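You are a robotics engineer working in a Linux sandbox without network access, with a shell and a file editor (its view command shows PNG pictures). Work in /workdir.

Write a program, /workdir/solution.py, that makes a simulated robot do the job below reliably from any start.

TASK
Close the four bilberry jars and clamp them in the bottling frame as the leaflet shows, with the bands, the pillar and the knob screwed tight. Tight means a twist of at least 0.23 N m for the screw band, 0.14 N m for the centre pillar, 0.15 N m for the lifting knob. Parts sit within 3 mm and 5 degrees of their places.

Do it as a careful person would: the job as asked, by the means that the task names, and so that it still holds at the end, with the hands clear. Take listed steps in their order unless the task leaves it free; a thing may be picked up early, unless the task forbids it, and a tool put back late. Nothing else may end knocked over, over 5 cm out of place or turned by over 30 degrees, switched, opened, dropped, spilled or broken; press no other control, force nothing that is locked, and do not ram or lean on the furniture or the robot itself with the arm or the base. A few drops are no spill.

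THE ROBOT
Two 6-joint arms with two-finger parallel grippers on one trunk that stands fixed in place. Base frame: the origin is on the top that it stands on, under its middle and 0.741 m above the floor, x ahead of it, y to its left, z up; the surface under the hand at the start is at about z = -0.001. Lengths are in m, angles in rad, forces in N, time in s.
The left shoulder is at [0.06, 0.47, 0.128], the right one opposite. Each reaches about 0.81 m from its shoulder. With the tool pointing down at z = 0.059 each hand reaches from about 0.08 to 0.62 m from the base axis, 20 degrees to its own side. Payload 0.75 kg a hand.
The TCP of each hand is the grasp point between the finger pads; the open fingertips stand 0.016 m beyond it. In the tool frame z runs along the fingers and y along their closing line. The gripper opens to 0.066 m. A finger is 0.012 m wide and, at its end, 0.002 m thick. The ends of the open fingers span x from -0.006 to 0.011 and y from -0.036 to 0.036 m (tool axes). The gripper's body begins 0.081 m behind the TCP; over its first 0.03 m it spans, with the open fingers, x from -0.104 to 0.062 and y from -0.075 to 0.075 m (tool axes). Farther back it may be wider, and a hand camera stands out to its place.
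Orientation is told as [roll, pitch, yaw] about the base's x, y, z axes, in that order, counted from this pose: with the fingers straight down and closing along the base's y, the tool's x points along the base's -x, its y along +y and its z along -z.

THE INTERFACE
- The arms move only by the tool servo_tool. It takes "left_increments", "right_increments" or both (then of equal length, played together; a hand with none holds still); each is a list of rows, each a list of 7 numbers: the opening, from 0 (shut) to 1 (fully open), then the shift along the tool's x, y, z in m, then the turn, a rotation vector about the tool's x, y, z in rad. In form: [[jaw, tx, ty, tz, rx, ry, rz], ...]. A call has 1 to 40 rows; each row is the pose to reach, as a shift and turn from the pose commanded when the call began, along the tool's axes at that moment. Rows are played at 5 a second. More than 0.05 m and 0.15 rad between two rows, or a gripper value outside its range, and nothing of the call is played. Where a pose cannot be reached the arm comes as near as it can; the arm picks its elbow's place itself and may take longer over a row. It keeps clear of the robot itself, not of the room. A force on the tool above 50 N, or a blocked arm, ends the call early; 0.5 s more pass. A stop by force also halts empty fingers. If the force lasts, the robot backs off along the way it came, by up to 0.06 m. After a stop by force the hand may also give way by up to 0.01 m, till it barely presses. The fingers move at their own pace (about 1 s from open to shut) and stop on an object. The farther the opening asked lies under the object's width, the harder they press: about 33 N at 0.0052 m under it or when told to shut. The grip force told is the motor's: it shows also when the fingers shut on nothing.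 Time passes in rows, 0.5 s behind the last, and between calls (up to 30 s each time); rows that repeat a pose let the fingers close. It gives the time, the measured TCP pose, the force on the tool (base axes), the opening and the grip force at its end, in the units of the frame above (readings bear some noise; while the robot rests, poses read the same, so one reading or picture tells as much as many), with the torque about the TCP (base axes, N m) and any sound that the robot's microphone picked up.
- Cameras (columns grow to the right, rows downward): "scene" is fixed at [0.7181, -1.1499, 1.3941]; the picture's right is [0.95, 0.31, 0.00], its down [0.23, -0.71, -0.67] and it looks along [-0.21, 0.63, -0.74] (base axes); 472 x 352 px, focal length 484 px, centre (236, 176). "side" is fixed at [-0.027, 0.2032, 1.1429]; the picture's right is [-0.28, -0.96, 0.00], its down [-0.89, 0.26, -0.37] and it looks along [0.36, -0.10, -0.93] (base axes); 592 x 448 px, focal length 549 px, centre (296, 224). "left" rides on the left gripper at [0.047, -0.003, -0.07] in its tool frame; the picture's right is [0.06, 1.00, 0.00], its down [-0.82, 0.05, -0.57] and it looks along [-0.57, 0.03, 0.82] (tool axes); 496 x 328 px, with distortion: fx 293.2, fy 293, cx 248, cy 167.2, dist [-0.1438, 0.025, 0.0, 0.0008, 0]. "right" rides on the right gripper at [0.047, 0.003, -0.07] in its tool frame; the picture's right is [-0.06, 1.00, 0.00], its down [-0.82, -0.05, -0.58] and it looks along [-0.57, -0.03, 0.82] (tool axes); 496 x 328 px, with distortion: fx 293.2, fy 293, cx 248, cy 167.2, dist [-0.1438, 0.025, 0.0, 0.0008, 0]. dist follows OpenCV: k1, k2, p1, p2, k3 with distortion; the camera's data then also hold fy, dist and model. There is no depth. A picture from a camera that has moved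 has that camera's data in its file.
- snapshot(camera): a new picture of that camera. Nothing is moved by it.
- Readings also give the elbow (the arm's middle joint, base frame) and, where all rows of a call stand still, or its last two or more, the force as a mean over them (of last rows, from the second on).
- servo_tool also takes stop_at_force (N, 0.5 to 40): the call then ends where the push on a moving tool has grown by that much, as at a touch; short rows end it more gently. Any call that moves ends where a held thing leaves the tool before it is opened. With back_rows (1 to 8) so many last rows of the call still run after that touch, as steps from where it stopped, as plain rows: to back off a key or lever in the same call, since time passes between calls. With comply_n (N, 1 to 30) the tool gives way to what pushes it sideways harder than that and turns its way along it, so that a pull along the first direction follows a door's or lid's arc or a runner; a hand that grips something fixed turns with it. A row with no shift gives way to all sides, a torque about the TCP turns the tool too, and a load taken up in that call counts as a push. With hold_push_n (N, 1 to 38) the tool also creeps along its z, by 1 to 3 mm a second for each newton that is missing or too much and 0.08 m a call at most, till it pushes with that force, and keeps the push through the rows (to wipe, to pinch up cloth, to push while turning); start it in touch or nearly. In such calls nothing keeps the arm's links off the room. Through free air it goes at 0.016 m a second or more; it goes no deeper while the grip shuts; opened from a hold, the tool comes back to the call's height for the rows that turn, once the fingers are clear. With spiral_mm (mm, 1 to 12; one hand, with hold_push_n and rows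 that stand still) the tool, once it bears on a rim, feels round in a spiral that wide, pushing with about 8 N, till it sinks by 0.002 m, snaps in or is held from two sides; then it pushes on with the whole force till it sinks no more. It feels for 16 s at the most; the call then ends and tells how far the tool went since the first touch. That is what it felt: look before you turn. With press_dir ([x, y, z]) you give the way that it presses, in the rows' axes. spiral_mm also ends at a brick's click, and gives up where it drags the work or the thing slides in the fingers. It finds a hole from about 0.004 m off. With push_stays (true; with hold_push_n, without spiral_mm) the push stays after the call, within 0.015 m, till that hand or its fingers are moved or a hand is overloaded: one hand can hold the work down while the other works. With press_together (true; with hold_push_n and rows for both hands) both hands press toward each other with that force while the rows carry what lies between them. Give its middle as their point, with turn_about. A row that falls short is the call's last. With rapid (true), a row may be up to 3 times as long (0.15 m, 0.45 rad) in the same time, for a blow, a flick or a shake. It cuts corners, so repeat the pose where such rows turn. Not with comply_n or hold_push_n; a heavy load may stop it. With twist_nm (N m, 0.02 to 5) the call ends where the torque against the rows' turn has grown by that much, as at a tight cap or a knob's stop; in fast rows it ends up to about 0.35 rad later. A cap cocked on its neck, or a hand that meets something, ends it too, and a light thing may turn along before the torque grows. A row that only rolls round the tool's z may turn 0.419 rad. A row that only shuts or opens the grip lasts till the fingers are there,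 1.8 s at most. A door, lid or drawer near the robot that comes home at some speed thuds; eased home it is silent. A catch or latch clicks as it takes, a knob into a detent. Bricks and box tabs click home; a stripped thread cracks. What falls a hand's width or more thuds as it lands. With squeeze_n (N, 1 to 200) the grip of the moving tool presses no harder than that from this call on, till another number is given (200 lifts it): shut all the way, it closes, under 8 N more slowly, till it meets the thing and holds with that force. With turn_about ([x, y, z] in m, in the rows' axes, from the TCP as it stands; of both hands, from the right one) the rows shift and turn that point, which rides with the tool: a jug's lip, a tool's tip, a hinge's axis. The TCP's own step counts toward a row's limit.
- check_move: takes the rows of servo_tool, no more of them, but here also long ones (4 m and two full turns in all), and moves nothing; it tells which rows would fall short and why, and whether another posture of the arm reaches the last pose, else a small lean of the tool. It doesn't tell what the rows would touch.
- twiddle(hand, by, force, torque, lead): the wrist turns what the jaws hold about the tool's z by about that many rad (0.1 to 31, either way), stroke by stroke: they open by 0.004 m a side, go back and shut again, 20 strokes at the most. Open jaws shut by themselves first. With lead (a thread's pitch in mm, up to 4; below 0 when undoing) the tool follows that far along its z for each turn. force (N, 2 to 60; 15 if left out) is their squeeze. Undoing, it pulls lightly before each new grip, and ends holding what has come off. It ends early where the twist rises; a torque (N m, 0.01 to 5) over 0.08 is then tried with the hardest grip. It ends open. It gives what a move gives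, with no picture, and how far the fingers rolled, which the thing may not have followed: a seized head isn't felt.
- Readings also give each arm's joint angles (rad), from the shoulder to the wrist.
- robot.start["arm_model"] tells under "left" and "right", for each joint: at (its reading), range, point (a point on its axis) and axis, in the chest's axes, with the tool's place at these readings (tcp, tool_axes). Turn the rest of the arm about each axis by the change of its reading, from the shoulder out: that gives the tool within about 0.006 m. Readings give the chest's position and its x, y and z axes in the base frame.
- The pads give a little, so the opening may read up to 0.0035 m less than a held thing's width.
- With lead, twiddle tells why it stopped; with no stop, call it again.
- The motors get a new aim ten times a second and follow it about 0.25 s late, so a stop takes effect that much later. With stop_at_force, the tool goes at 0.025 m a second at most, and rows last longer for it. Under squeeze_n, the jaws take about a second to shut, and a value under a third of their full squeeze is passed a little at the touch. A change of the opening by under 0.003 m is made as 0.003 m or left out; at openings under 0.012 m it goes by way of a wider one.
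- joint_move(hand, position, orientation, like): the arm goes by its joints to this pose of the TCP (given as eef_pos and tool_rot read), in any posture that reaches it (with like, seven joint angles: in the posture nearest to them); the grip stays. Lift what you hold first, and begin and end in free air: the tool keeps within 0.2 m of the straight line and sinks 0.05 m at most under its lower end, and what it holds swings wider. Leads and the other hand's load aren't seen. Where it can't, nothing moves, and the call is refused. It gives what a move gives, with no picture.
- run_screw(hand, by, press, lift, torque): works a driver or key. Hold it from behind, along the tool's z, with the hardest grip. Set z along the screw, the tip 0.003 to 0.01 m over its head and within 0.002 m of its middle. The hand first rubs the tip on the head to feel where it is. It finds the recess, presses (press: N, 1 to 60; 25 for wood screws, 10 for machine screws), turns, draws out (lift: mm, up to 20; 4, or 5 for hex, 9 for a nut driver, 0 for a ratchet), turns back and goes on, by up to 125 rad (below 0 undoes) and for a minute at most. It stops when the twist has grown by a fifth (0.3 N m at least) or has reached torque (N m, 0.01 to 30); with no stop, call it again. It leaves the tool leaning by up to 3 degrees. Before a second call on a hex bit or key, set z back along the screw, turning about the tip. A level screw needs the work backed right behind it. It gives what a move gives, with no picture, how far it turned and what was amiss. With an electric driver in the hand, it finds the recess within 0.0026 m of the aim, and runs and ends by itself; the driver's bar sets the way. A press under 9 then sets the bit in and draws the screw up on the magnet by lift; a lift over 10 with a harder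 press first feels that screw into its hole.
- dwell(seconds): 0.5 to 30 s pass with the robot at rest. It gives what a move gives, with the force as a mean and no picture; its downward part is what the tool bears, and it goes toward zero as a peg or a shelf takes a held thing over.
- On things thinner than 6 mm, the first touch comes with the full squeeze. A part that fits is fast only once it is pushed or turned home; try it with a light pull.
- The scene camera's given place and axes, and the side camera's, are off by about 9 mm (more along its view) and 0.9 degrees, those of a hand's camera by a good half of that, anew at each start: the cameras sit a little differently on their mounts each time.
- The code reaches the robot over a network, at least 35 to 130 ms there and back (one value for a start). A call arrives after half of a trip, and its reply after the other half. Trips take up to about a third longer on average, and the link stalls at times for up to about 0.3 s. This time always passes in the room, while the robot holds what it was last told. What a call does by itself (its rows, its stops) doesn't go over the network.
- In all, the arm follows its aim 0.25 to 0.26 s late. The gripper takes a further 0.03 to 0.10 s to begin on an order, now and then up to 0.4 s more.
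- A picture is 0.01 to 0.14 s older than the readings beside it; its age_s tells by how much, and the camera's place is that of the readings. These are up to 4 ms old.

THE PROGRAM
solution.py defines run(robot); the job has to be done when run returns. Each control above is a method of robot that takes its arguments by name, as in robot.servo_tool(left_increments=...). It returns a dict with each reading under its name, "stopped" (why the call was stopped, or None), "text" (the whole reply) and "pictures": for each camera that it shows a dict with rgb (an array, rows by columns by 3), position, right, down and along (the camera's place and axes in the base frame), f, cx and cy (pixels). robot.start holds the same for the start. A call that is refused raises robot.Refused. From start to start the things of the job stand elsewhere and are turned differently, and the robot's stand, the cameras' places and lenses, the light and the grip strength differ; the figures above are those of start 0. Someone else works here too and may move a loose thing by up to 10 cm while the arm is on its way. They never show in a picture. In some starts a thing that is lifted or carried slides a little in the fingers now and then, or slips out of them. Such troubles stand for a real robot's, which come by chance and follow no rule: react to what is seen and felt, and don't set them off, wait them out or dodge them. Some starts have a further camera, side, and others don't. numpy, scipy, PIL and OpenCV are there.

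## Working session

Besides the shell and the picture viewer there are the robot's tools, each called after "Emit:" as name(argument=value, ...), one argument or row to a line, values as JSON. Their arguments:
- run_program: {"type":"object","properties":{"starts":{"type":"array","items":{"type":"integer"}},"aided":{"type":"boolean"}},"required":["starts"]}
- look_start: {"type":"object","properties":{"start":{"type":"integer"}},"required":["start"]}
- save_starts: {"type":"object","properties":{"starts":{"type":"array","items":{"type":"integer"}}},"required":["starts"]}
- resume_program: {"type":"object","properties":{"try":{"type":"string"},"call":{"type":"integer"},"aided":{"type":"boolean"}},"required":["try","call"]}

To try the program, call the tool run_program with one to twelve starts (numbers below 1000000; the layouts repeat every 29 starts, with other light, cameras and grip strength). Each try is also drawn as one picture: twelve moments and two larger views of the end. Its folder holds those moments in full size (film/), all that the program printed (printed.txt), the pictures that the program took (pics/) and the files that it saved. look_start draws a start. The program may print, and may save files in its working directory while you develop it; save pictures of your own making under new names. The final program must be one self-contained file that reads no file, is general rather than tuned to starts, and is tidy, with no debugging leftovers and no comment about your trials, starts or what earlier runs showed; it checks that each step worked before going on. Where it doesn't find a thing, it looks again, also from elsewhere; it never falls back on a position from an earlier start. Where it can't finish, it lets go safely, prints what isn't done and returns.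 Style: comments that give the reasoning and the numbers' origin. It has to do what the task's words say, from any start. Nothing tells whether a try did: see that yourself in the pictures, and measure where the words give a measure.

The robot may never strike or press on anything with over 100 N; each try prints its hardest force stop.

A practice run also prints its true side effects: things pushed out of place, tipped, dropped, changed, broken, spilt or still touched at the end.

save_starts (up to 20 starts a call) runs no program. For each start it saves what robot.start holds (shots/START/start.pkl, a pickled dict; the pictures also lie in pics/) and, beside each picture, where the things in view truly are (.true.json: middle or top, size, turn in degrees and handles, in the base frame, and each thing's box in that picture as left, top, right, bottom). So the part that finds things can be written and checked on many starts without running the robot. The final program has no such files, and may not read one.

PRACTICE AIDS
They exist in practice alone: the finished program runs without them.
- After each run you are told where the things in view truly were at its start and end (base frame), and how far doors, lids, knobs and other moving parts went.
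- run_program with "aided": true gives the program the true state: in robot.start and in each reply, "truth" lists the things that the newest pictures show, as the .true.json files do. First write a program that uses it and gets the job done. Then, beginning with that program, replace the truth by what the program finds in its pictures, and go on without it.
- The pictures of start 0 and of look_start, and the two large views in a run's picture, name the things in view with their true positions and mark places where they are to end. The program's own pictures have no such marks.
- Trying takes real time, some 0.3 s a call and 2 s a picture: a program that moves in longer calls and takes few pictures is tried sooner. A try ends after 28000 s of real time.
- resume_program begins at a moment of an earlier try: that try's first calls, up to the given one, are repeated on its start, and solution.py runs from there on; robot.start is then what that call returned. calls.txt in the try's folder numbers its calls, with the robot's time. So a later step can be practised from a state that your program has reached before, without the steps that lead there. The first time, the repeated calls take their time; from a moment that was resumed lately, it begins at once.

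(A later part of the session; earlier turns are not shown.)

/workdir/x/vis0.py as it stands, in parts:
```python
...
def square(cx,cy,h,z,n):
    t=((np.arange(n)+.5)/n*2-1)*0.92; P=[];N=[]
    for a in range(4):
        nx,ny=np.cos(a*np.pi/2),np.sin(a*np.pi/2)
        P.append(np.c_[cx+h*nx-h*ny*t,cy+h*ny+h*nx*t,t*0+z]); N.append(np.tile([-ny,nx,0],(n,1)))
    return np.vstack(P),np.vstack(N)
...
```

View /workdir/tmp/a.png

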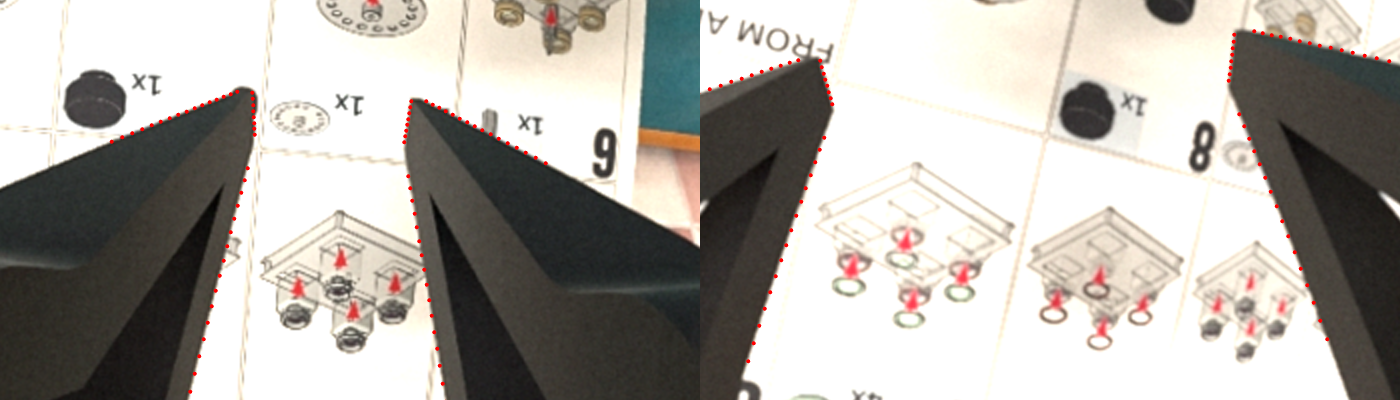

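```bash
cd /workdir
mkdir -p src; cat > src/a_geom.py <<'E'
"""Closes four bilberry jars and clamps them in the bottling frame.

The leaflet's order is kept: jars, sealing rings, glass discs, screw bands, centre pillar,
keeper plate, lifting knob.

The arms' readings are off by degrees and the fits are about a millimetre wide, so the hand
cameras do the measuring:
  1. Both hands look over the table. Those pictures find the parts and the free room, and
     they calibrate each arm (joint offsets, sag, camera mount) and the table's height.
  2. Each part is looked at again from close by before it is taken, then in the fingers
     together with the frame before it is set in, and once more after it is let go.
Lengths are in m, angles in rad, forces in N.
"""
import itertools

import cv2
import numpy as np
from scipy import ndimage
from scipy.spatial.transform import Rotation


class Trouble(Exception):
    """A step did not work; the message says which and how."""


# ----------------------------------------------------------------------------------------
# Geometry and kinematics
# ----------------------------------------------------------------------------------------

UP = np.array([0.0, 0.0, 1.0])
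DOWN = np.diag([-1.0, 1.0, -1.0])  # the tool's axes at roll = pitch = yaw = 0


def rotation(vector):
    return Rotation.from_rotvec(vector).as_matrix()


def rotation_vector(matrix):
    return Rotation.from_matrix(matrix).as_rotvec()


def about_z(angle):
    return rotation(np.multiply.outer(angle, [0.0, 0.0, 1.0]))


def about_y(angle):
    return rotation(np.multiply.outer(angle, [0.0, 1.0, 0.0]))


def wrap(angle, period=2 * np.pi):
    return (angle + period / 2) % period - period / 2


def norm(vectors):
    return np.linalg.norm(vectors, axis=-1)


def unit(vectors):
    return vectors / np.maximum(norm(vectors), 1e-12)[..., None]


def bearing(vector):
    return np.arctan2(vector[..., 1], vector[..., 0])


def tool_axes(yaw, lean=0.0):
    """Fingers down, closing line level; with lean > 0 they point ahead, along the yaw."""
    return about_z(yaw) @ about_y(-lean) @ DOWN


def yaw_of(axes):
    return np.arctan2(-axes[0, 1], axes[1, 1])


class Links:
    """One arm's kinematics, in angles of its own that are alike for both arms: waist,
    shoulder (0 upright), elbow (0 straight), forearm roll, wrist pitch, wrist roll."""

    REAL = [0, 1, 3, 4, 5, 6]  # the third of the seven readings belongs to no joint

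    def __init__(self, model, chest):
        points = np.array(model["point"])[self.REAL] + chest
        self.shoulder, elbow, wrist = points[1], points[2], points[4]
        upper, fore = elbow - self.shoulder, wrist - elbow
        hand = np.array(model["tcp"]) + chest - wrist
        self.lengths = norm(np.array([upper, fore, hand]))
        axes = np.array(model["axis"])[self.REAL]
        self.signs = np.sign([axes[0, 2], 1, 1, axes[3] @ fore, 1, axes[5] @ hand])
        # The upper arm is cranked: it is not upright when the shoulder reads zero.
        crank = np.arctan2(upper @ np.cross(axes[1], UP), upper[2]) - model["at"][1]
        self.zero = np.array([0, crank, -crank, 0, 0, 0])
        self.low, self.high = np.sort([self.angles(end) for end in np.transpose(model["range"])], 0)

    def angles(self, readings):
        return np.array(readings)[self.REAL] * self.signs + self.zero

    def chain(self, angles):
        """The elbow, the wrist, the TCP, the tool's axes and the six joints' axes."""
        a = np.moveaxis(np.asarray(angles), -1, 0)
        waist = about_z(a[0])
        fore = waist @ about_y(a[1] + a[2])
        rolled = fore @ about_z(a[3])
        tool = rolled @ about_y(a[4]) @ about_z(a[5])
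        elbow = self.shoulder + self.lengths[0] * (waist @ about_y(a[1]))[..., 2]
        wrist = elbow + self.lengths[1] * fore[..., 2]
        tcp = wrist + self.lengths[2] * tool[..., 2]
        axes = [waist[..., 2], waist[..., 1], waist[..., 1], fore[..., 2], rolled[..., 1], tool[..., 2]]
        return elbow, wrist, tcp, tool, np.stack(axes, -2)

    def pose(self, angles):
        return self.chain(angles)[2:4]

    def jacobian(self, angles):
        """Shift of the TCP and turn of the tool (rows) for each joint (columns)."""
        elbow, wrist, tcp, _, axes = self.chain(angles)
        pivots = np.array([self.shoulder, self.shoulder, elbow, wrist, wrist, wrist])
        return np.vstack([np.cross(axes, tcp - pivots).T, axes.T])

    def levers(self, angles):
        """Gravity's lever at each joint, the weight taken to sit in the gripper's body."""
        elbow, wrist, tcp, _, axes = self.chain(angles)
        pivots = np.array([self.shoulder, self.shoulder, elbow, wrist, wrist, wrist])
        return -np.cross(axes, (wrist + tcp) / 2 - pivots)[:, 2]

    def solve(self, tcp, axes):
        """The elbow-up angles for poses; out of reach, the elbow comes out straight."""
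        upper, fore, hand = self.lengths
        wrist = tcp - hand * axes[..., 2] - self.shoulder
        waist = bearing(wrist)
        elbow = np.arccos(np.clip((norm(wrist) ** 2 - upper**2 - fore**2) / (2 * upper * fore), -1, 1))
        shoulder = np.arctan2(norm(wrist[..., :2]), wrist[..., 2]) - np.arctan2(
            fore * np.sin(elbow), upper + fore * np.cos(elbow))
        rest = np.swapaxes(about_z(waist) @ about_y(shoulder + elbow), -1, -2) @ axes
        return np.stack([waist, shoulder, elbow, np.arctan2(rest[..., 1, 2], rest[..., 0, 2]),
                         np.arccos(np.clip(rest[..., 2, 2], -1, 1)),
                         np.arctan2(rest[..., 2, 1], -rest[..., 2, 0])], -1)


E
cat > src/b_arm.py <<'E'
# ----------------------------------------------------------------------------------------
# Moving an arm
# ----------------------------------------------------------------------------------------

OPEN = 0.066  # the gripper's full opening
TIP = 0.016  # the fingertips stand this far beyond the TCP


class Lag:
    """How far a joint's command has to lie beyond the angle at which it is to rest.

    Gravity pulls each joint below its command and friction holds it back against the way it
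    last went; at the stretched shoulder the two ways lie 0.045 rad (25 mm) apart. The first
    guesses below are this kind of arm's; a Kalman filter for each joint rescales them from
    every free move and keeps a drifting rest, which also takes up a load's weight.
    """

    SAG = np.array([0, -0.057, -0.016, 0, 0, 0])  # rad per m of gravity's lever
    PLAY = np.array([0.003, 0.009, 0.008, 0.003, 0.006, 0.003])  # half of friction's band
    PLAY_PER_LEVER = np.array([0, 0.026, 0, 0, 0, 0])
    SCATTER = 0.002  # of the place where a joint comes to rest

    def __init__(self):
        self.state = np.tile([0.0, 1.0, 1.0], (6, 1))  # rest, factor of SAG, factor of PLAY
        self.spread = np.tile(np.diag([0.002**2, 0.3**2, 0.4**2]), (6, 1, 1))

    def terms(self, levers, way):
        play = self.PLAY + self.PLAY_PER_LEVER * abs(levers)
        return np.stack([np.ones(6), self.SAG * levers, way * play], 1)

    def expected(self, levers, way):
        return (self.terms(levers, way) * self.state).sum(1)

    def loosen(self, by):
        self.spread[:, 0, 0] += np.square(by)

    def learn(self, levers, way, lag, moved):
        self.loosen(np.minimum(0.0007 + 0.02 * abs(moved).max(), 0.002))
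        terms = self.terms(levers, way)
        for j in np.flatnonzero((abs(way) > 0.99) & (moved * way > 0.002)):
            pull = self.spread[j] @ terms[j]
            gain = pull / (terms[j] @ pull + self.SCATTER**2)
            self.state[j] += gain * np.clip(lag[j] - terms[j] @ self.state[j], -0.015, 0.015)
            self.spread[j] -= np.outer(gain, pull)


class Arm:
    """One arm. Poses given to it and read from it are true ones, as far as calibrated."""

    def __init__(self, robot, name):
        self.robot, self.name = robot, name
        self.links = Links(robot.start["arm_model"][name], np.array(robot.start["chest position"]))
        self.side = np.sign(self.links.shoulder[1])
        # Joint offsets (6), joint flex per m of lever (6), the camera's shift and turn (6).
        self.errors = np.zeros(18)
        self.lag, self.way = Lag(), np.zeros(6)
        self.opening, self.squeeze = OPEN, None
        self.read(robot.start)
        self.command = self.read_pose
        self.command_known = False
        picture = robot.start["pictures"][name]
        tcp, axes = self.read_pose
        camera = np.column_stack([picture[axis] for axis in ("right", "down", "along")])
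        self.told_mount = axes.T @ (picture["position"] - tcp), rotation(rotation_vector(axes.T @ camera))

    def read(self, reply):
        def value(key):
            return np.array(reply[f"{self.name}_{key}"])

        self.read_pose = value("eef_pos"), Rotation.from_euler("xyz", value("tool_rot")).as_matrix() @ DOWN
        self.angles = self.links.angles(value("joint angles"))
        self.force, self.moment = value("wrist_force"), value("moment")
        self.width, self.grip = float(value("gripper_width")), float(value("grasp_force"))

    def joint_errors(self, angles):
        return self.errors[:6] + self.errors[6:12] * self.links.levers(angles)

    def true_pose(self, angles, read_pose):
        """The pose reading is finer than the angles, so it is corrected, not replaced."""
        (ideal, real), (ideal_axes, real_axes) = self.links.pose([angles, angles + self.joint_errors(angles)])
        return read_pose[0] + real - ideal, real_axes @ ideal_axes.T @ read_pose[1]

    @property
    def tcp(self):
        return self.true_pose(self.angles, self.read_pose)[0]

    @property
    def axes(self):
        return self.true_pose(self.angles, self.read_pose)[1]

    def mount(self):
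        """The camera's place and axes in the tool frame."""
        return self.told_mount[0] + self.errors[12:15], rotation(self.errors[15:]) @ self.told_mount[1]

    def bearing_to(self, point):
        return bearing(point[:2] - self.links.shoulder[:2])

    def angles_for(self, tcp, axes):
        """The readings at which the tool truly has this pose."""
        angles = self.links.solve(tcp, axes)
        return angles - self.joint_errors(angles)

    def reaches(self, tcp, axes):
        """Whether poses lie inside the joints' ranges, with elbow and wrist not quite straight."""
        true = self.links.solve(tcp, axes)
        read = true - self.errors[:6]
        inside = ((read > self.links.low + 0.05) & (read < self.links.high - 0.05)).all(-1)
        return inside & (np.minimum(true, read)[..., 2] > 0.15) & (read[..., 4] > 0.3)

    def play(self, poses, **options):
        """Commands raw poses as rows. Returns why the robot stopped early, or None."""
        if self.squeeze:
            options["squeeze_n"] = self.squeeze
        for first in range(0, len(poses), 40):
            part = poses[first:first + 40]
            place, axes = self.command
            rows = [[float(np.clip(self.opening / OPEN, 0, 1)), *(axes.T @ (p - place)).tolist(),
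                     *rotation_vector(axes.T @ a).tolist()] for p, a in part]
            reply = self.robot.servo_tool(**{f"{self.name}_increments": rows}, **options)
            self.read(reply)
            if reply["stopped"]:
                # After a stop the robot commands about the pose that it has reached.
                self.command, self.command_known = self.read_pose, False
                return reply["stopped"]
            self.command = part[-1]
        return None

    def follow(self, path, free=True, **options):
        """Goes through joint readings, each commanded ahead by its lag."""
        begin = before = self.angles
        poses = [self.command]
        for angles in path:
            self.way = np.clip(self.way + (angles - before) / 0.001, -1, 1)
            before = angles
            command = angles + self.lag.expected(self.links.levers(angles), self.way)
            command[2] = max(command[2], 0.08)  # a straight elbow could flip over
            poses += between(poses[-1], self.links.pose(command), 0.048, 0.145)
        stopped = self.play(poses[1:] + poses[-1:], **options)
        if free and not stopped:
            self.lag.learn(self.links.levers(self.angles), self.way, command - self.angles, self.angles - begin)
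        return stopped

    def line(self, tcp, axes, step=0.02, **options):
        """Goes straight to a pose, by `step` in each fifth of a second."""
        poses = between((self.tcp, self.axes), (tcp, axes), step, 0.13)
        return self.follow([self.angles_for(*pose) for pose in poses], **options)

    def arc(self, tcp, axes):
        """The way to a pose round the shoulder, on which no joint passes its end."""
        ends = np.array([self.angles + self.joint_errors(self.angles), self.links.solve(tcp, axes)])
        offsets = np.array([self.tcp, tcp]) - self.links.shoulder
        polar = np.column_stack([bearing(offsets), norm(offsets[:, :2]), offsets[:, 2]])
        yaws = ends[:, 0] - ends[:, 5]
        tilts = [about_z(-yaw) @ a for yaw, a in zip(yaws, (self.axes, axes))]
        tilting = rotation_vector(tilts[0].T @ tilts[1])
        length = norm((polar[1] - polar[0]) * [polar[:, 1].max(), 1, 1])
        count = int(max(length / 0.035, (abs(yaws[1] - yaws[0]) + norm(tilting)) / 0.13)) + 1
        poses = []
        for share in np.arange(1, count + 1) / count:
            angle, radius, height = polar[0] + share * (polar[1] - polar[0])
            place = self.links.shoulder + [radius * np.cos(angle), radius * np.sin(angle), height]
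            poses.append((place, about_z(yaws[0] + share * (yaws[1] - yaws[0])) @ tilts[0] @ rotation(share * tilting)))
        return poses

    def swing(self, tcp, axes):
        """A long move through free air."""
        if not self.command_known:
            self.fix_command()
        return self.follow([self.angles_for(*pose) for pose in self.arc(tcp, axes)])

    def fix_command(self):
        """Rows count from the commanded pose, which no reading tells; a joint move sets it."""
        place, axes = self.links.pose(self.angles + self.lag.expected(self.links.levers(self.angles), 0))
        try:
            reply = self.robot.joint_move(hand=self.name, position=place.tolist(),
                                          orientation=Rotation.from_matrix(axes @ DOWN).as_euler("xyz").tolist())
        except self.robot.Refused:
            self.lag.loosen(0.005)
            return
        self.read(reply)
        self.command_known = not reply["stopped"]
        self.command = (place, axes) if self.command_known else self.read_pose

    def set_fingers(self, opening, squeeze=None, rows=2):
        self.opening, self.squeeze = opening, squeeze or self.squeeze
        return self.play([self.command] * rows)


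def between(start, end, step, turn):
    """Evenly spaced poses after `start` up to `end`, no farther apart than step and turn."""
    shift, turning = end[0] - start[0], rotation_vector(start[1].T @ end[1])
    count = int(max(norm(shift) / step, norm(turning) / turn)) + 1
    return [(start[0] + s * shift, start[1] @ rotation(s * turning)) for s in np.arange(1, count + 1) / count]


E
cat > x/dev.py <<'E'
# ---- dev logging ----
import pickle as _pk
np.set_printoptions(precision=4,suppress=True,linewidth=200)
class Rec:
    def __init__(s,robot):
        s._r=robot; s.start=robot.start; s.Refused=robot.Refused; s.f=open('calls.pkl','wb'); s.n=0; s.last=robot.start; _pk.dump(('start',{},robot.start),s.f)
    def __getattr__(s,k):
        def f(**kw):
            s.n+=1
            try: r=getattr(s._r,k)(**kw)
            except s.Refused as e:
                _pk.dump((k,kw,{'refused':str(e)}),s.f); s.f.flush(); print('REFUSED',k,e); raise
            _pk.dump((k,kw,r),s.f); s.f.flush(); s.last=r
            ex=[l for l in r['text'].split('\n') if not l.startswith(('left_','right_','chest','time','taken')) and 'joints allow' not in l]
            if ex: print('   [%d %s]'%(s.n,k),*ex)
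            return r
        return f
E
cat > mk.sh <<'E'
#!/bin/bash
cat src/*.py "$@" > solution.py; python3 -m py_compile solution.py; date
E
chmod +x mk.sh
cat > x/e4.py <<'E'
def run(robot):
    robot=Rec(robot)
    arms=[Arm(robot,'left'),Arm(robot,'right')]
    def go(a,az,r,z,lean,dy):
        az=-a.side*az; p=a.links.shoulder*[1,1,0]+[r*np.cos(az),r*np.sin(az),z]; R=tool_axes(az-a.side*dy,lean)
        if not a.reaches(p,R): print('no',az,r); return
        a.swing(p,R); print(a.name,np.round((a.tcp-p)*1e3,1),np.round(rotation_vector(a.axes@R.T)*1e3))
    for a in arms: go(a,0.3,0.2,0.3,-0.1,0)
    for a in arms:
        for az in ([-0.7] if a.side>0 else [])+[-0.2,0.3,0.8,1.3,1.85]:
            go(a,az,0.2,0.3,-0.15,0); robot.snapshot(camera=a.name)
        for P in [(1.15,0.38,0.26,0,1.0),(1.0,0.42,0.26,0,0.2),(0.9,0.42,0.26,0.1,-0.6),(0.9,0.42,0.26,0,-1.4),(1.0,0.42,0.24,-0.1,-2.3)]:
            go(a,*P); robot.snapshot(camera=a.name)
        go(a,0.0,0.2,0.3,-0.1,0)
        print(a.lag.state.T)
E
./mk.sh x/dev.py x/e4.py; python3 - <<'E'
import pickle,numpy as np
A=[]
for s in range(40):
    d=pickle.load(open(f'/workdir/shots/{s}/start.pkl','rb')); A.append(d['left_eef_pos']+d['right_eef_pos']+d['left_tool_rot']+d['right_tool_rot'])
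print(np.min(A,0),np.max(A,0))
E
```

```text
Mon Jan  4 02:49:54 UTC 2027
[ 0.2779  0.0107  0.2099  0.2672 -0.4694  0.2113  0.007   0.003  -0.004
 -0.012   0.005   0.    ] [ 0.3841  0.2557  0.2848  0.3953 -0.0777  0.319   0.014   0.01    0.002
 -0.002   0.012   0.002 ]
```

Emit:
run_program(
  starts=[27,2],
)

```text
start 27: the program ran to its end; ended at 63 s after 48 calls; force stops 0; side effects: none; picture: runs/007_start27/film.png
truly, at the start (base frame, m): bottling frame middle [0.189, 0.164, 0.022], turned -104.0 degrees; bilberry jar middle [0.205, 0.437, 0.039], turned -119.0 degrees; sealing ring middle [0.112, 0.0, 0.025], turned -101.0 degrees; glass disc middle [-0.045, 0.098, 0.005], turned -7.0 degrees; bilberry jar middle [0.025, 0.171, 0.039], turned 179.0 degrees; sealing ring middle [0.185, -0.014, 0.025], turned -101.0 degrees; glass disc middle [-0.106, 0.037, 0.005], turned -14.0 degrees; bilberry jar middle [-0.058, 0.244, 0.039], turned 3.0 degrees; sealing ring middle [0.257, -0.027, 0.025], turned -101.0 degrees; glass disc middle [0.096, -0.137, 0.005], turned 156.0 degrees; bilberry jar middle [0.428, 0.354, 0.039], turned 73.0 degrees; sealing ring middle [0.33, -0.041, 0.025], turned -101.0 degrees; glass disc middle [0.149, -0.311, 0.005], turned -15.0 degrees; keeper plate middle [0.326, 0.646, 0.01], turned 63.0 degrees; screw band middle [-0.021, -0.181, 0.009], turned 77.0 degrees; screw band middle [0.15, -0.237, 0.009], turned 83.0 degrees
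truly, at the end (base frame, m): bottling frame middle [0.189, 0.164, 0.022], turned -104.0 degrees; bilberry jar middle [0.205, 0.437, 0.039], turned -119.0 degrees; sealing ring middle [0.112, 0.0, 0.025], turned -101.0 degrees; glass disc middle [-0.045, 0.098, 0.005], turned -7.0 degrees; bilberry jar middle [0.025, 0.171, 0.039], turned 179.0 degrees; sealing ring middle [0.185, -0.014, 0.025], turned -101.0 degrees; glass disc middle [-0.106, 0.037, 0.005], turned -14.0 degrees; bilberry jar middle [-0.058, 0.244, 0.039], turned 3.0 degrees; sealing ring middle [0.257, -0.027, 0.025], turned -101.0 degrees; glass disc middle [0.096, -0.137, 0.005], turned 156.0 degrees; bilberry jar middle [0.428, 0.354, 0.039], turned 73.0 degrees; sealing ring middle [0.33, -0.041, 0.025], turned -101.0 degrees; glass disc middle [0.149, -0.311, 0.005], turned -15.0 degrees; keeper plate middle [0.326, 0.646, 0.01], turned 63.0 degrees; screw band middle [-0.021, -0.181, 0.009], turned 77.0 degrees; screw band middle [0.15, -0.237, 0.009], turned 83.0 degrees
left [-1.9 -1.3 -1.8] [ 1. -4. -0.]
right [-1.4 -0.4  0.4] [ 1. -2. -1.]
left [-1.9  0.6  1.6] [-3.  4. -5.]
left [1.1 3.  1.2] [-1. -7. 11.]
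left [-0.5  1.5  2.8] [ 2. -6. -1.]
left [-0.1 -3.2 -2.3] [-7. -7. -6.]
left [-2.4  0.7 -2.6] [11.  5. -9.]
left [ 1.6 -0.3 -1.1] [ 9. -2. -0.]
left [ 1.4  1.6 -1.5] [ 3.  1. 12.]
left [-1.5  0.1  2.4] [2. 5. 1.]
left [ 2.  -2.4  1.6] [-4. -2. -4.]
left [0.4 1.1 0.3] [-4. -0.  4.]
left [-1.  -2.4  0.9] [ 0. -7. -8.]
left [-0.7  1.1  1.5] [ 0. -8. 12.]
[[-0.0022  0.0042  0.0049 -0.0012 -0.0022 -0.0004]
 [ 1.      1.0519  1.1864  1.      1.      1.    ]
 [ 1.5108  0.7528  0.5166  0.758   0.6008  1.3475]]
right [-1.1 -2.9  0.1] [2. 2. 4.]
right [0.6 1.1 0. ] [-1. -2. -4.]
right [-3.3 -0.8  1.7] [5. 1. 2.]
right [3.  1.1 0.7] [ 7. -4. -7.]
right [-0.9 -4.4 -0.1] [ 1.  4. -2.]
right [-2.   0.4  1.7] [-1. -6.  0.]
right [1.5 0.4 0.2] [-4. -3.  6.]
right [ 0.8 -0.2  0.2] [ 4. -5. -2.]
right [-0.9 -1.4  1.3] [ 2. -1. -1.]
right [0.5 2.2 0.3] [-3.  2.  1.]
right [-0.3  0.1  0.6] [-2. -7. -2.]
[[-0.002   0.0033 -0.0005  0.0005 -0.0014  0.0008]
 [ 1.      0.9778  1.0755  1.      1.      1.    ]
 [ 0.7852  0.8628  0.6424  0.5533  0.6169  0.5584]]

start 2: the program ran to its end; ended at 61 s after 48 calls; force stops 0; side effects: none; picture: runs/007_start2/film.png
truly, at the start (base frame, m): bottling frame middle [0.362, -0.022, 0.014], turned -75.0 degrees; bilberry jar middle [0.137, 0.062, 0.031], turned 15.0 degrees; sealing ring middle [0.324, -0.185, 0.017], turned -81.0 degrees; glass disc middle [0.223, -0.193, -0.003], turned -38.0 degrees; bilberry jar middle [0.421, 0.236, 0.031], turned 3.0 degrees; sealing ring middle [0.397, -0.174, 0.017], turned -81.0 degrees; glass disc middle [0.519, 0.018, -0.003], turned -141.0 degrees; bilberry jar middle [0.131, 0.181, 0.031], turned 29.0 degrees; sealing ring middle [0.47, -0.163, 0.017], turned -81.0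 degrees; glass disc middle [0.149, -0.081, -0.003], turned 21.0 degrees; bilberry jar middle [0.263, 0.189, 0.031], turned 161.0 degrees; sealing ring middle [0.543, -0.151, 0.017], turned -81.0 degrees; glass disc middle [0.328, -0.292, -0.003], turned -149.0 degrees; keeper plate middle [0.26, 0.434, 0.002], turned 109.0 degrees; screw band middle [0.581, -0.427, 0.001], turned 65.0 degrees; screw band middle [0.482, -0.476, 0.001], turned -90.0 degrees
truly, at the end (base frame, m): bottling frame middle [0.362, -0.022, 0.014], turned -75.0 degrees; bilberry jar middle [0.137, 0.062, 0.031], turned 15.0 degrees; sealing ring middle [0.324, -0.185, 0.017], turned -81.0 degrees; glass disc middle [0.223, -0.193, -0.003], turned -38.0 degrees; bilberry jar middle [0.421, 0.236, 0.031], turned 3.0 degrees; sealing ring middle [0.397, -0.174, 0.017], turned -81.0 degrees; glass disc middle [0.519, 0.018, -0.003], turned -141.0 degrees; bilberry jar middle [0.131, 0.181, 0.031], turned 29.0 degrees; sealing ring middle [0.47, -0.163, 0.017], turned -81.0 degrees; glass disc middle [0.149, -0.081, -0.003], turned 21.0 degrees; bilberry jar middle [0.263, 0.189, 0.031], turned 161.0 degrees; sealing ring middle [0.543, -0.151, 0.017], turned -81.0 degrees; glass disc middle [0.328, -0.292, -0.003], turned -149.0 degrees; keeper plate middle [0.26, 0.434, 0.002], turned 109.0 degrees; screw band middle [0.581, -0.427, 0.001], turned 65.0 degrees; screw band middle [0.482, -0.476, 0.001], turned -90.0 degrees
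left [-2.6  1.1  1.4] [ 1. -2.  3.]
right [-2.4 -1.6  1.8] [-0. -6. -5.]
left [-0.3 -0.  -0.9] [-0. -4. -5.]
left [ 1.6 -0.1 -1.2] [2. 2. 4.]
left [0.2 0.8 1.6] [-1. -9. -2.]
left [ 2.3 -0.  -0.5] [1. 1. 4.]
left [-0.8  0.1 -0.5] [9. 2. 1.]
left [-1.8 -0.4 -0.4] [-7.  0. -5.]
left [1.4 1.9 3.3] [-1. -5.  7.]
left [ 1.2 -0.9  0.5] [-1. -3. -1.]
left [ 1.8  1.4 -6.4] [10.  8.  1.]
left [ 0.2 -0.3  1.3] [-6. -7. -3.]
left [ 0.1 -1.6 -1. ] [1. 2. 6.]
left [-0.9  1.4  1.9] [4. 1. 4.]
[[ 0.0001  0.0025 -0.0036 -0.0004 -0.0004 -0.0009]
 [ 1.      0.8266  1.1448  1.      1.      1.    ]
 [ 0.6721  0.6554  0.9541  0.8594  0.3079  0.6212]]
right [-0.1  0.6  1.9] [ 6. -6.  6.]
right [ 1.8  0.2 -1.6] [-3. -1. -5.]
right [ 2.1  0.7 -1.8] [-0.  0.  8.]
right [-0.2  0.7 -1.4] [ 2. -1. -5.]
right [-0.4 -2.4 -0. ] [ 6.  4. -5.]
right [-1.5 -4.  -1.2] [-10.  -2. -10.]
right [ 2.7  1.2 -1.2] [ 4. -1.  2.]
right [ 1.3  2.5 -2.5] [-9.  7. -3.]
right [ 1.9 -0.8  0.3] [ 2. -1. -1.]
right [ 0.6  0.5 -1.7] [-6. -2. -2.]
right [ 0.7 -0.9  2.1] [ 2. -2. -2.]
[[ 0.0025 -0.0059  0.0043 -0.0007 -0.0041  0.0012]
 [ 1.      0.7092  1.0599  1.      1.      1.    ]
 [ 0.87    0.8716  1.0959  0.6125  0.6658  0.6432]]
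```

```bash
ls /workdir/runs
```

```text
003_start0
004_start1
005_start1
006_start1
007_start2
007_start27
```

```bash
cd /workdir && cat src/a_geom.py
```

```text
"""Closes four bilberry jars and clamps them in the bottling frame.

The leaflet's order is kept: jars, sealing rings, glass discs, screw bands, centre pillar,
keeper plate, lifting knob.

The arms' readings are off by degrees and the fits are about a millimetre wide, so the hand
cameras do the measuring:
  1. Both hands look over the table. Those pictures find the parts and the free room, and
     they calibrate each arm (joint offsets, sag, camera mount) and the table's height.
  2. Each part is looked at again from close by before it is taken, then in the fingers
     together with the frame before it is set in, and once more after it is let go.
Lengths are in m, angles in rad, forces in N.
"""
import itertools

import cv2
import numpy as np
from scipy import ndimage
from scipy.spatial.transform import Rotation


class Trouble(Exception):
    """A step did not work; the message says which and how."""


# ----------------------------------------------------------------------------------------
# Geometry and kinematics
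# ----------------------------------------------------------------------------------------

UP = np.array([0.0, 0.0, 1.0])
DOWN = np.diag([-1.0, 1.0, -1.0])  # the tool's axes at roll = pitch = yaw = 0


def rotation(vector):
    return Rotation.from_rotvec(vector).as_matrix()


def rotation_vector(matrix):
    return Rotation.from_matrix(matrix).as_rotvec()


def about_z(angle):
    return rotation(np.multiply.outer(angle, [0.0, 0.0, 1.0]))


def about_y(angle):
    return rotation(np.multiply.outer(angle, [0.0, 1.0, 0.0]))


def wrap(angle, period=2 * np.pi):
    return (angle + period / 2) % period - period / 2


def norm(vectors):
    return np.linalg.norm(vectors, axis=-1)


def unit(vectors):
    return vectors / np.maximum(norm(vectors), 1e-12)[..., None]


def bearing(vector):
    return np.arctan2(vector[..., 1], vector[..., 0])


def tool_axes(yaw, lean=0.0):
    """Fingers down, closing line level; with lean > 0 they point ahead, along the yaw."""
    return about_z(yaw) @ about_y(-lean) @ DOWN


def yaw_of(axes):
    return np.arctan2(-axes[0, 1], axes[1, 1])


class Links:
    """One arm's kinematics, in angles of its own that are alike for both arms: waist,
    shoulder (0 upright), elbow (0 straight), forearm roll, wrist pitch, wrist roll."""

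    REAL = [0, 1, 3, 4, 5, 6]  # the third of the seven readings belongs to no joint

    def __init__(self, model, chest):
        points = np.array(model["point"])[self.REAL] + chest
        self.shoulder, elbow, wrist = points[1], points[2], points[4]
        upper, fore = elbow - self.shoulder, wrist - elbow
        hand = np.array(model["tcp"]) + chest - wrist
        self.lengths = norm(np.array([upper, fore, hand]))
        axes = np.array(model["axis"])[self.REAL]
        self.signs = np.sign([axes[0, 2], 1, 1, axes[3] @ fore, 1, axes[5] @ hand])
        # The upper arm is cranked: it is not upright when the shoulder reads zero.
        crank = np.arctan2(upper @ np.cross(axes[1], UP), upper[2]) - model["at"][1]
        self.zero = np.array([0, crank, -crank, 0, 0, 0])
        self.low, self.high = np.sort([self.angles(end) for end in np.transpose(model["range"])], 0)

    def angles(self, readings):
        return np.array(readings)[self.REAL] * self.signs + self.zero

    def chain(self, angles):
        """The elbow, the wrist, the TCP, the tool's axes and the six joints' axes."""
        a = np.moveaxis(np.asarray(angles), -1, 0)
        waist = about_z(a[0])
        fore = waist @ about_y(a[1] + a[2])
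        rolled = fore @ about_z(a[3])
        tool = rolled @ about_y(a[4]) @ about_z(a[5])
        elbow = self.shoulder + self.lengths[0] * (waist @ about_y(a[1]))[..., 2]
        wrist = elbow + self.lengths[1] * fore[..., 2]
        tcp = wrist + self.lengths[2] * tool[..., 2]
        axes = [waist[..., 2], waist[..., 1], waist[..., 1], fore[..., 2], rolled[..., 1], tool[..., 2]]
        return elbow, wrist, tcp, tool, np.stack(axes, -2)

    def pose(self, angles):
        return self.chain(angles)[2:4]

    def jacobian(self, angles):
        """Shift of the TCP and turn of the tool (rows) for each joint (columns)."""
        elbow, wrist, tcp, _, axes = self.chain(angles)
        pivots = np.array([self.shoulder, self.shoulder, elbow, wrist, wrist, wrist])
        return np.vstack([np.cross(axes, tcp - pivots).T, axes.T])

    def levers(self, angles):
        """Gravity's lever at each joint, the weight taken to sit in the gripper's body."""
        elbow, wrist, tcp, _, axes = self.chain(angles)
        pivots = np.array([self.shoulder, self.shoulder, elbow, wrist, wrist, wrist])
        return -np.cross(axes, (wrist + tcp) / 2 - pivots)[:, 2]

    def solve(self, tcp, axes):
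        """The elbow-up angles for poses; out of reach, the elbow comes out straight."""
        upper, fore, hand = self.lengths
        wrist = tcp - hand * axes[..., 2] - self.shoulder
        waist = bearing(wrist)
        elbow = np.arccos(np.clip((norm(wrist) ** 2 - upper**2 - fore**2) / (2 * upper * fore), -1, 1))
        shoulder = np.arctan2(norm(wrist[..., :2]), wrist[..., 2]) - np.arctan2(
            fore * np.sin(elbow), upper + fore * np.cos(elbow))
        rest = np.swapaxes(about_z(waist) @ about_y(shoulder + elbow), -1, -2) @ axes
        return np.stack([waist, shoulder, elbow, np.arctan2(rest[..., 1, 2], rest[..., 0, 2]),
                         np.arccos(np.clip(rest[..., 2, 2], -1, 1)),
                         np.arctan2(rest[..., 2, 1], -rest[..., 2, 0])], -1)
```

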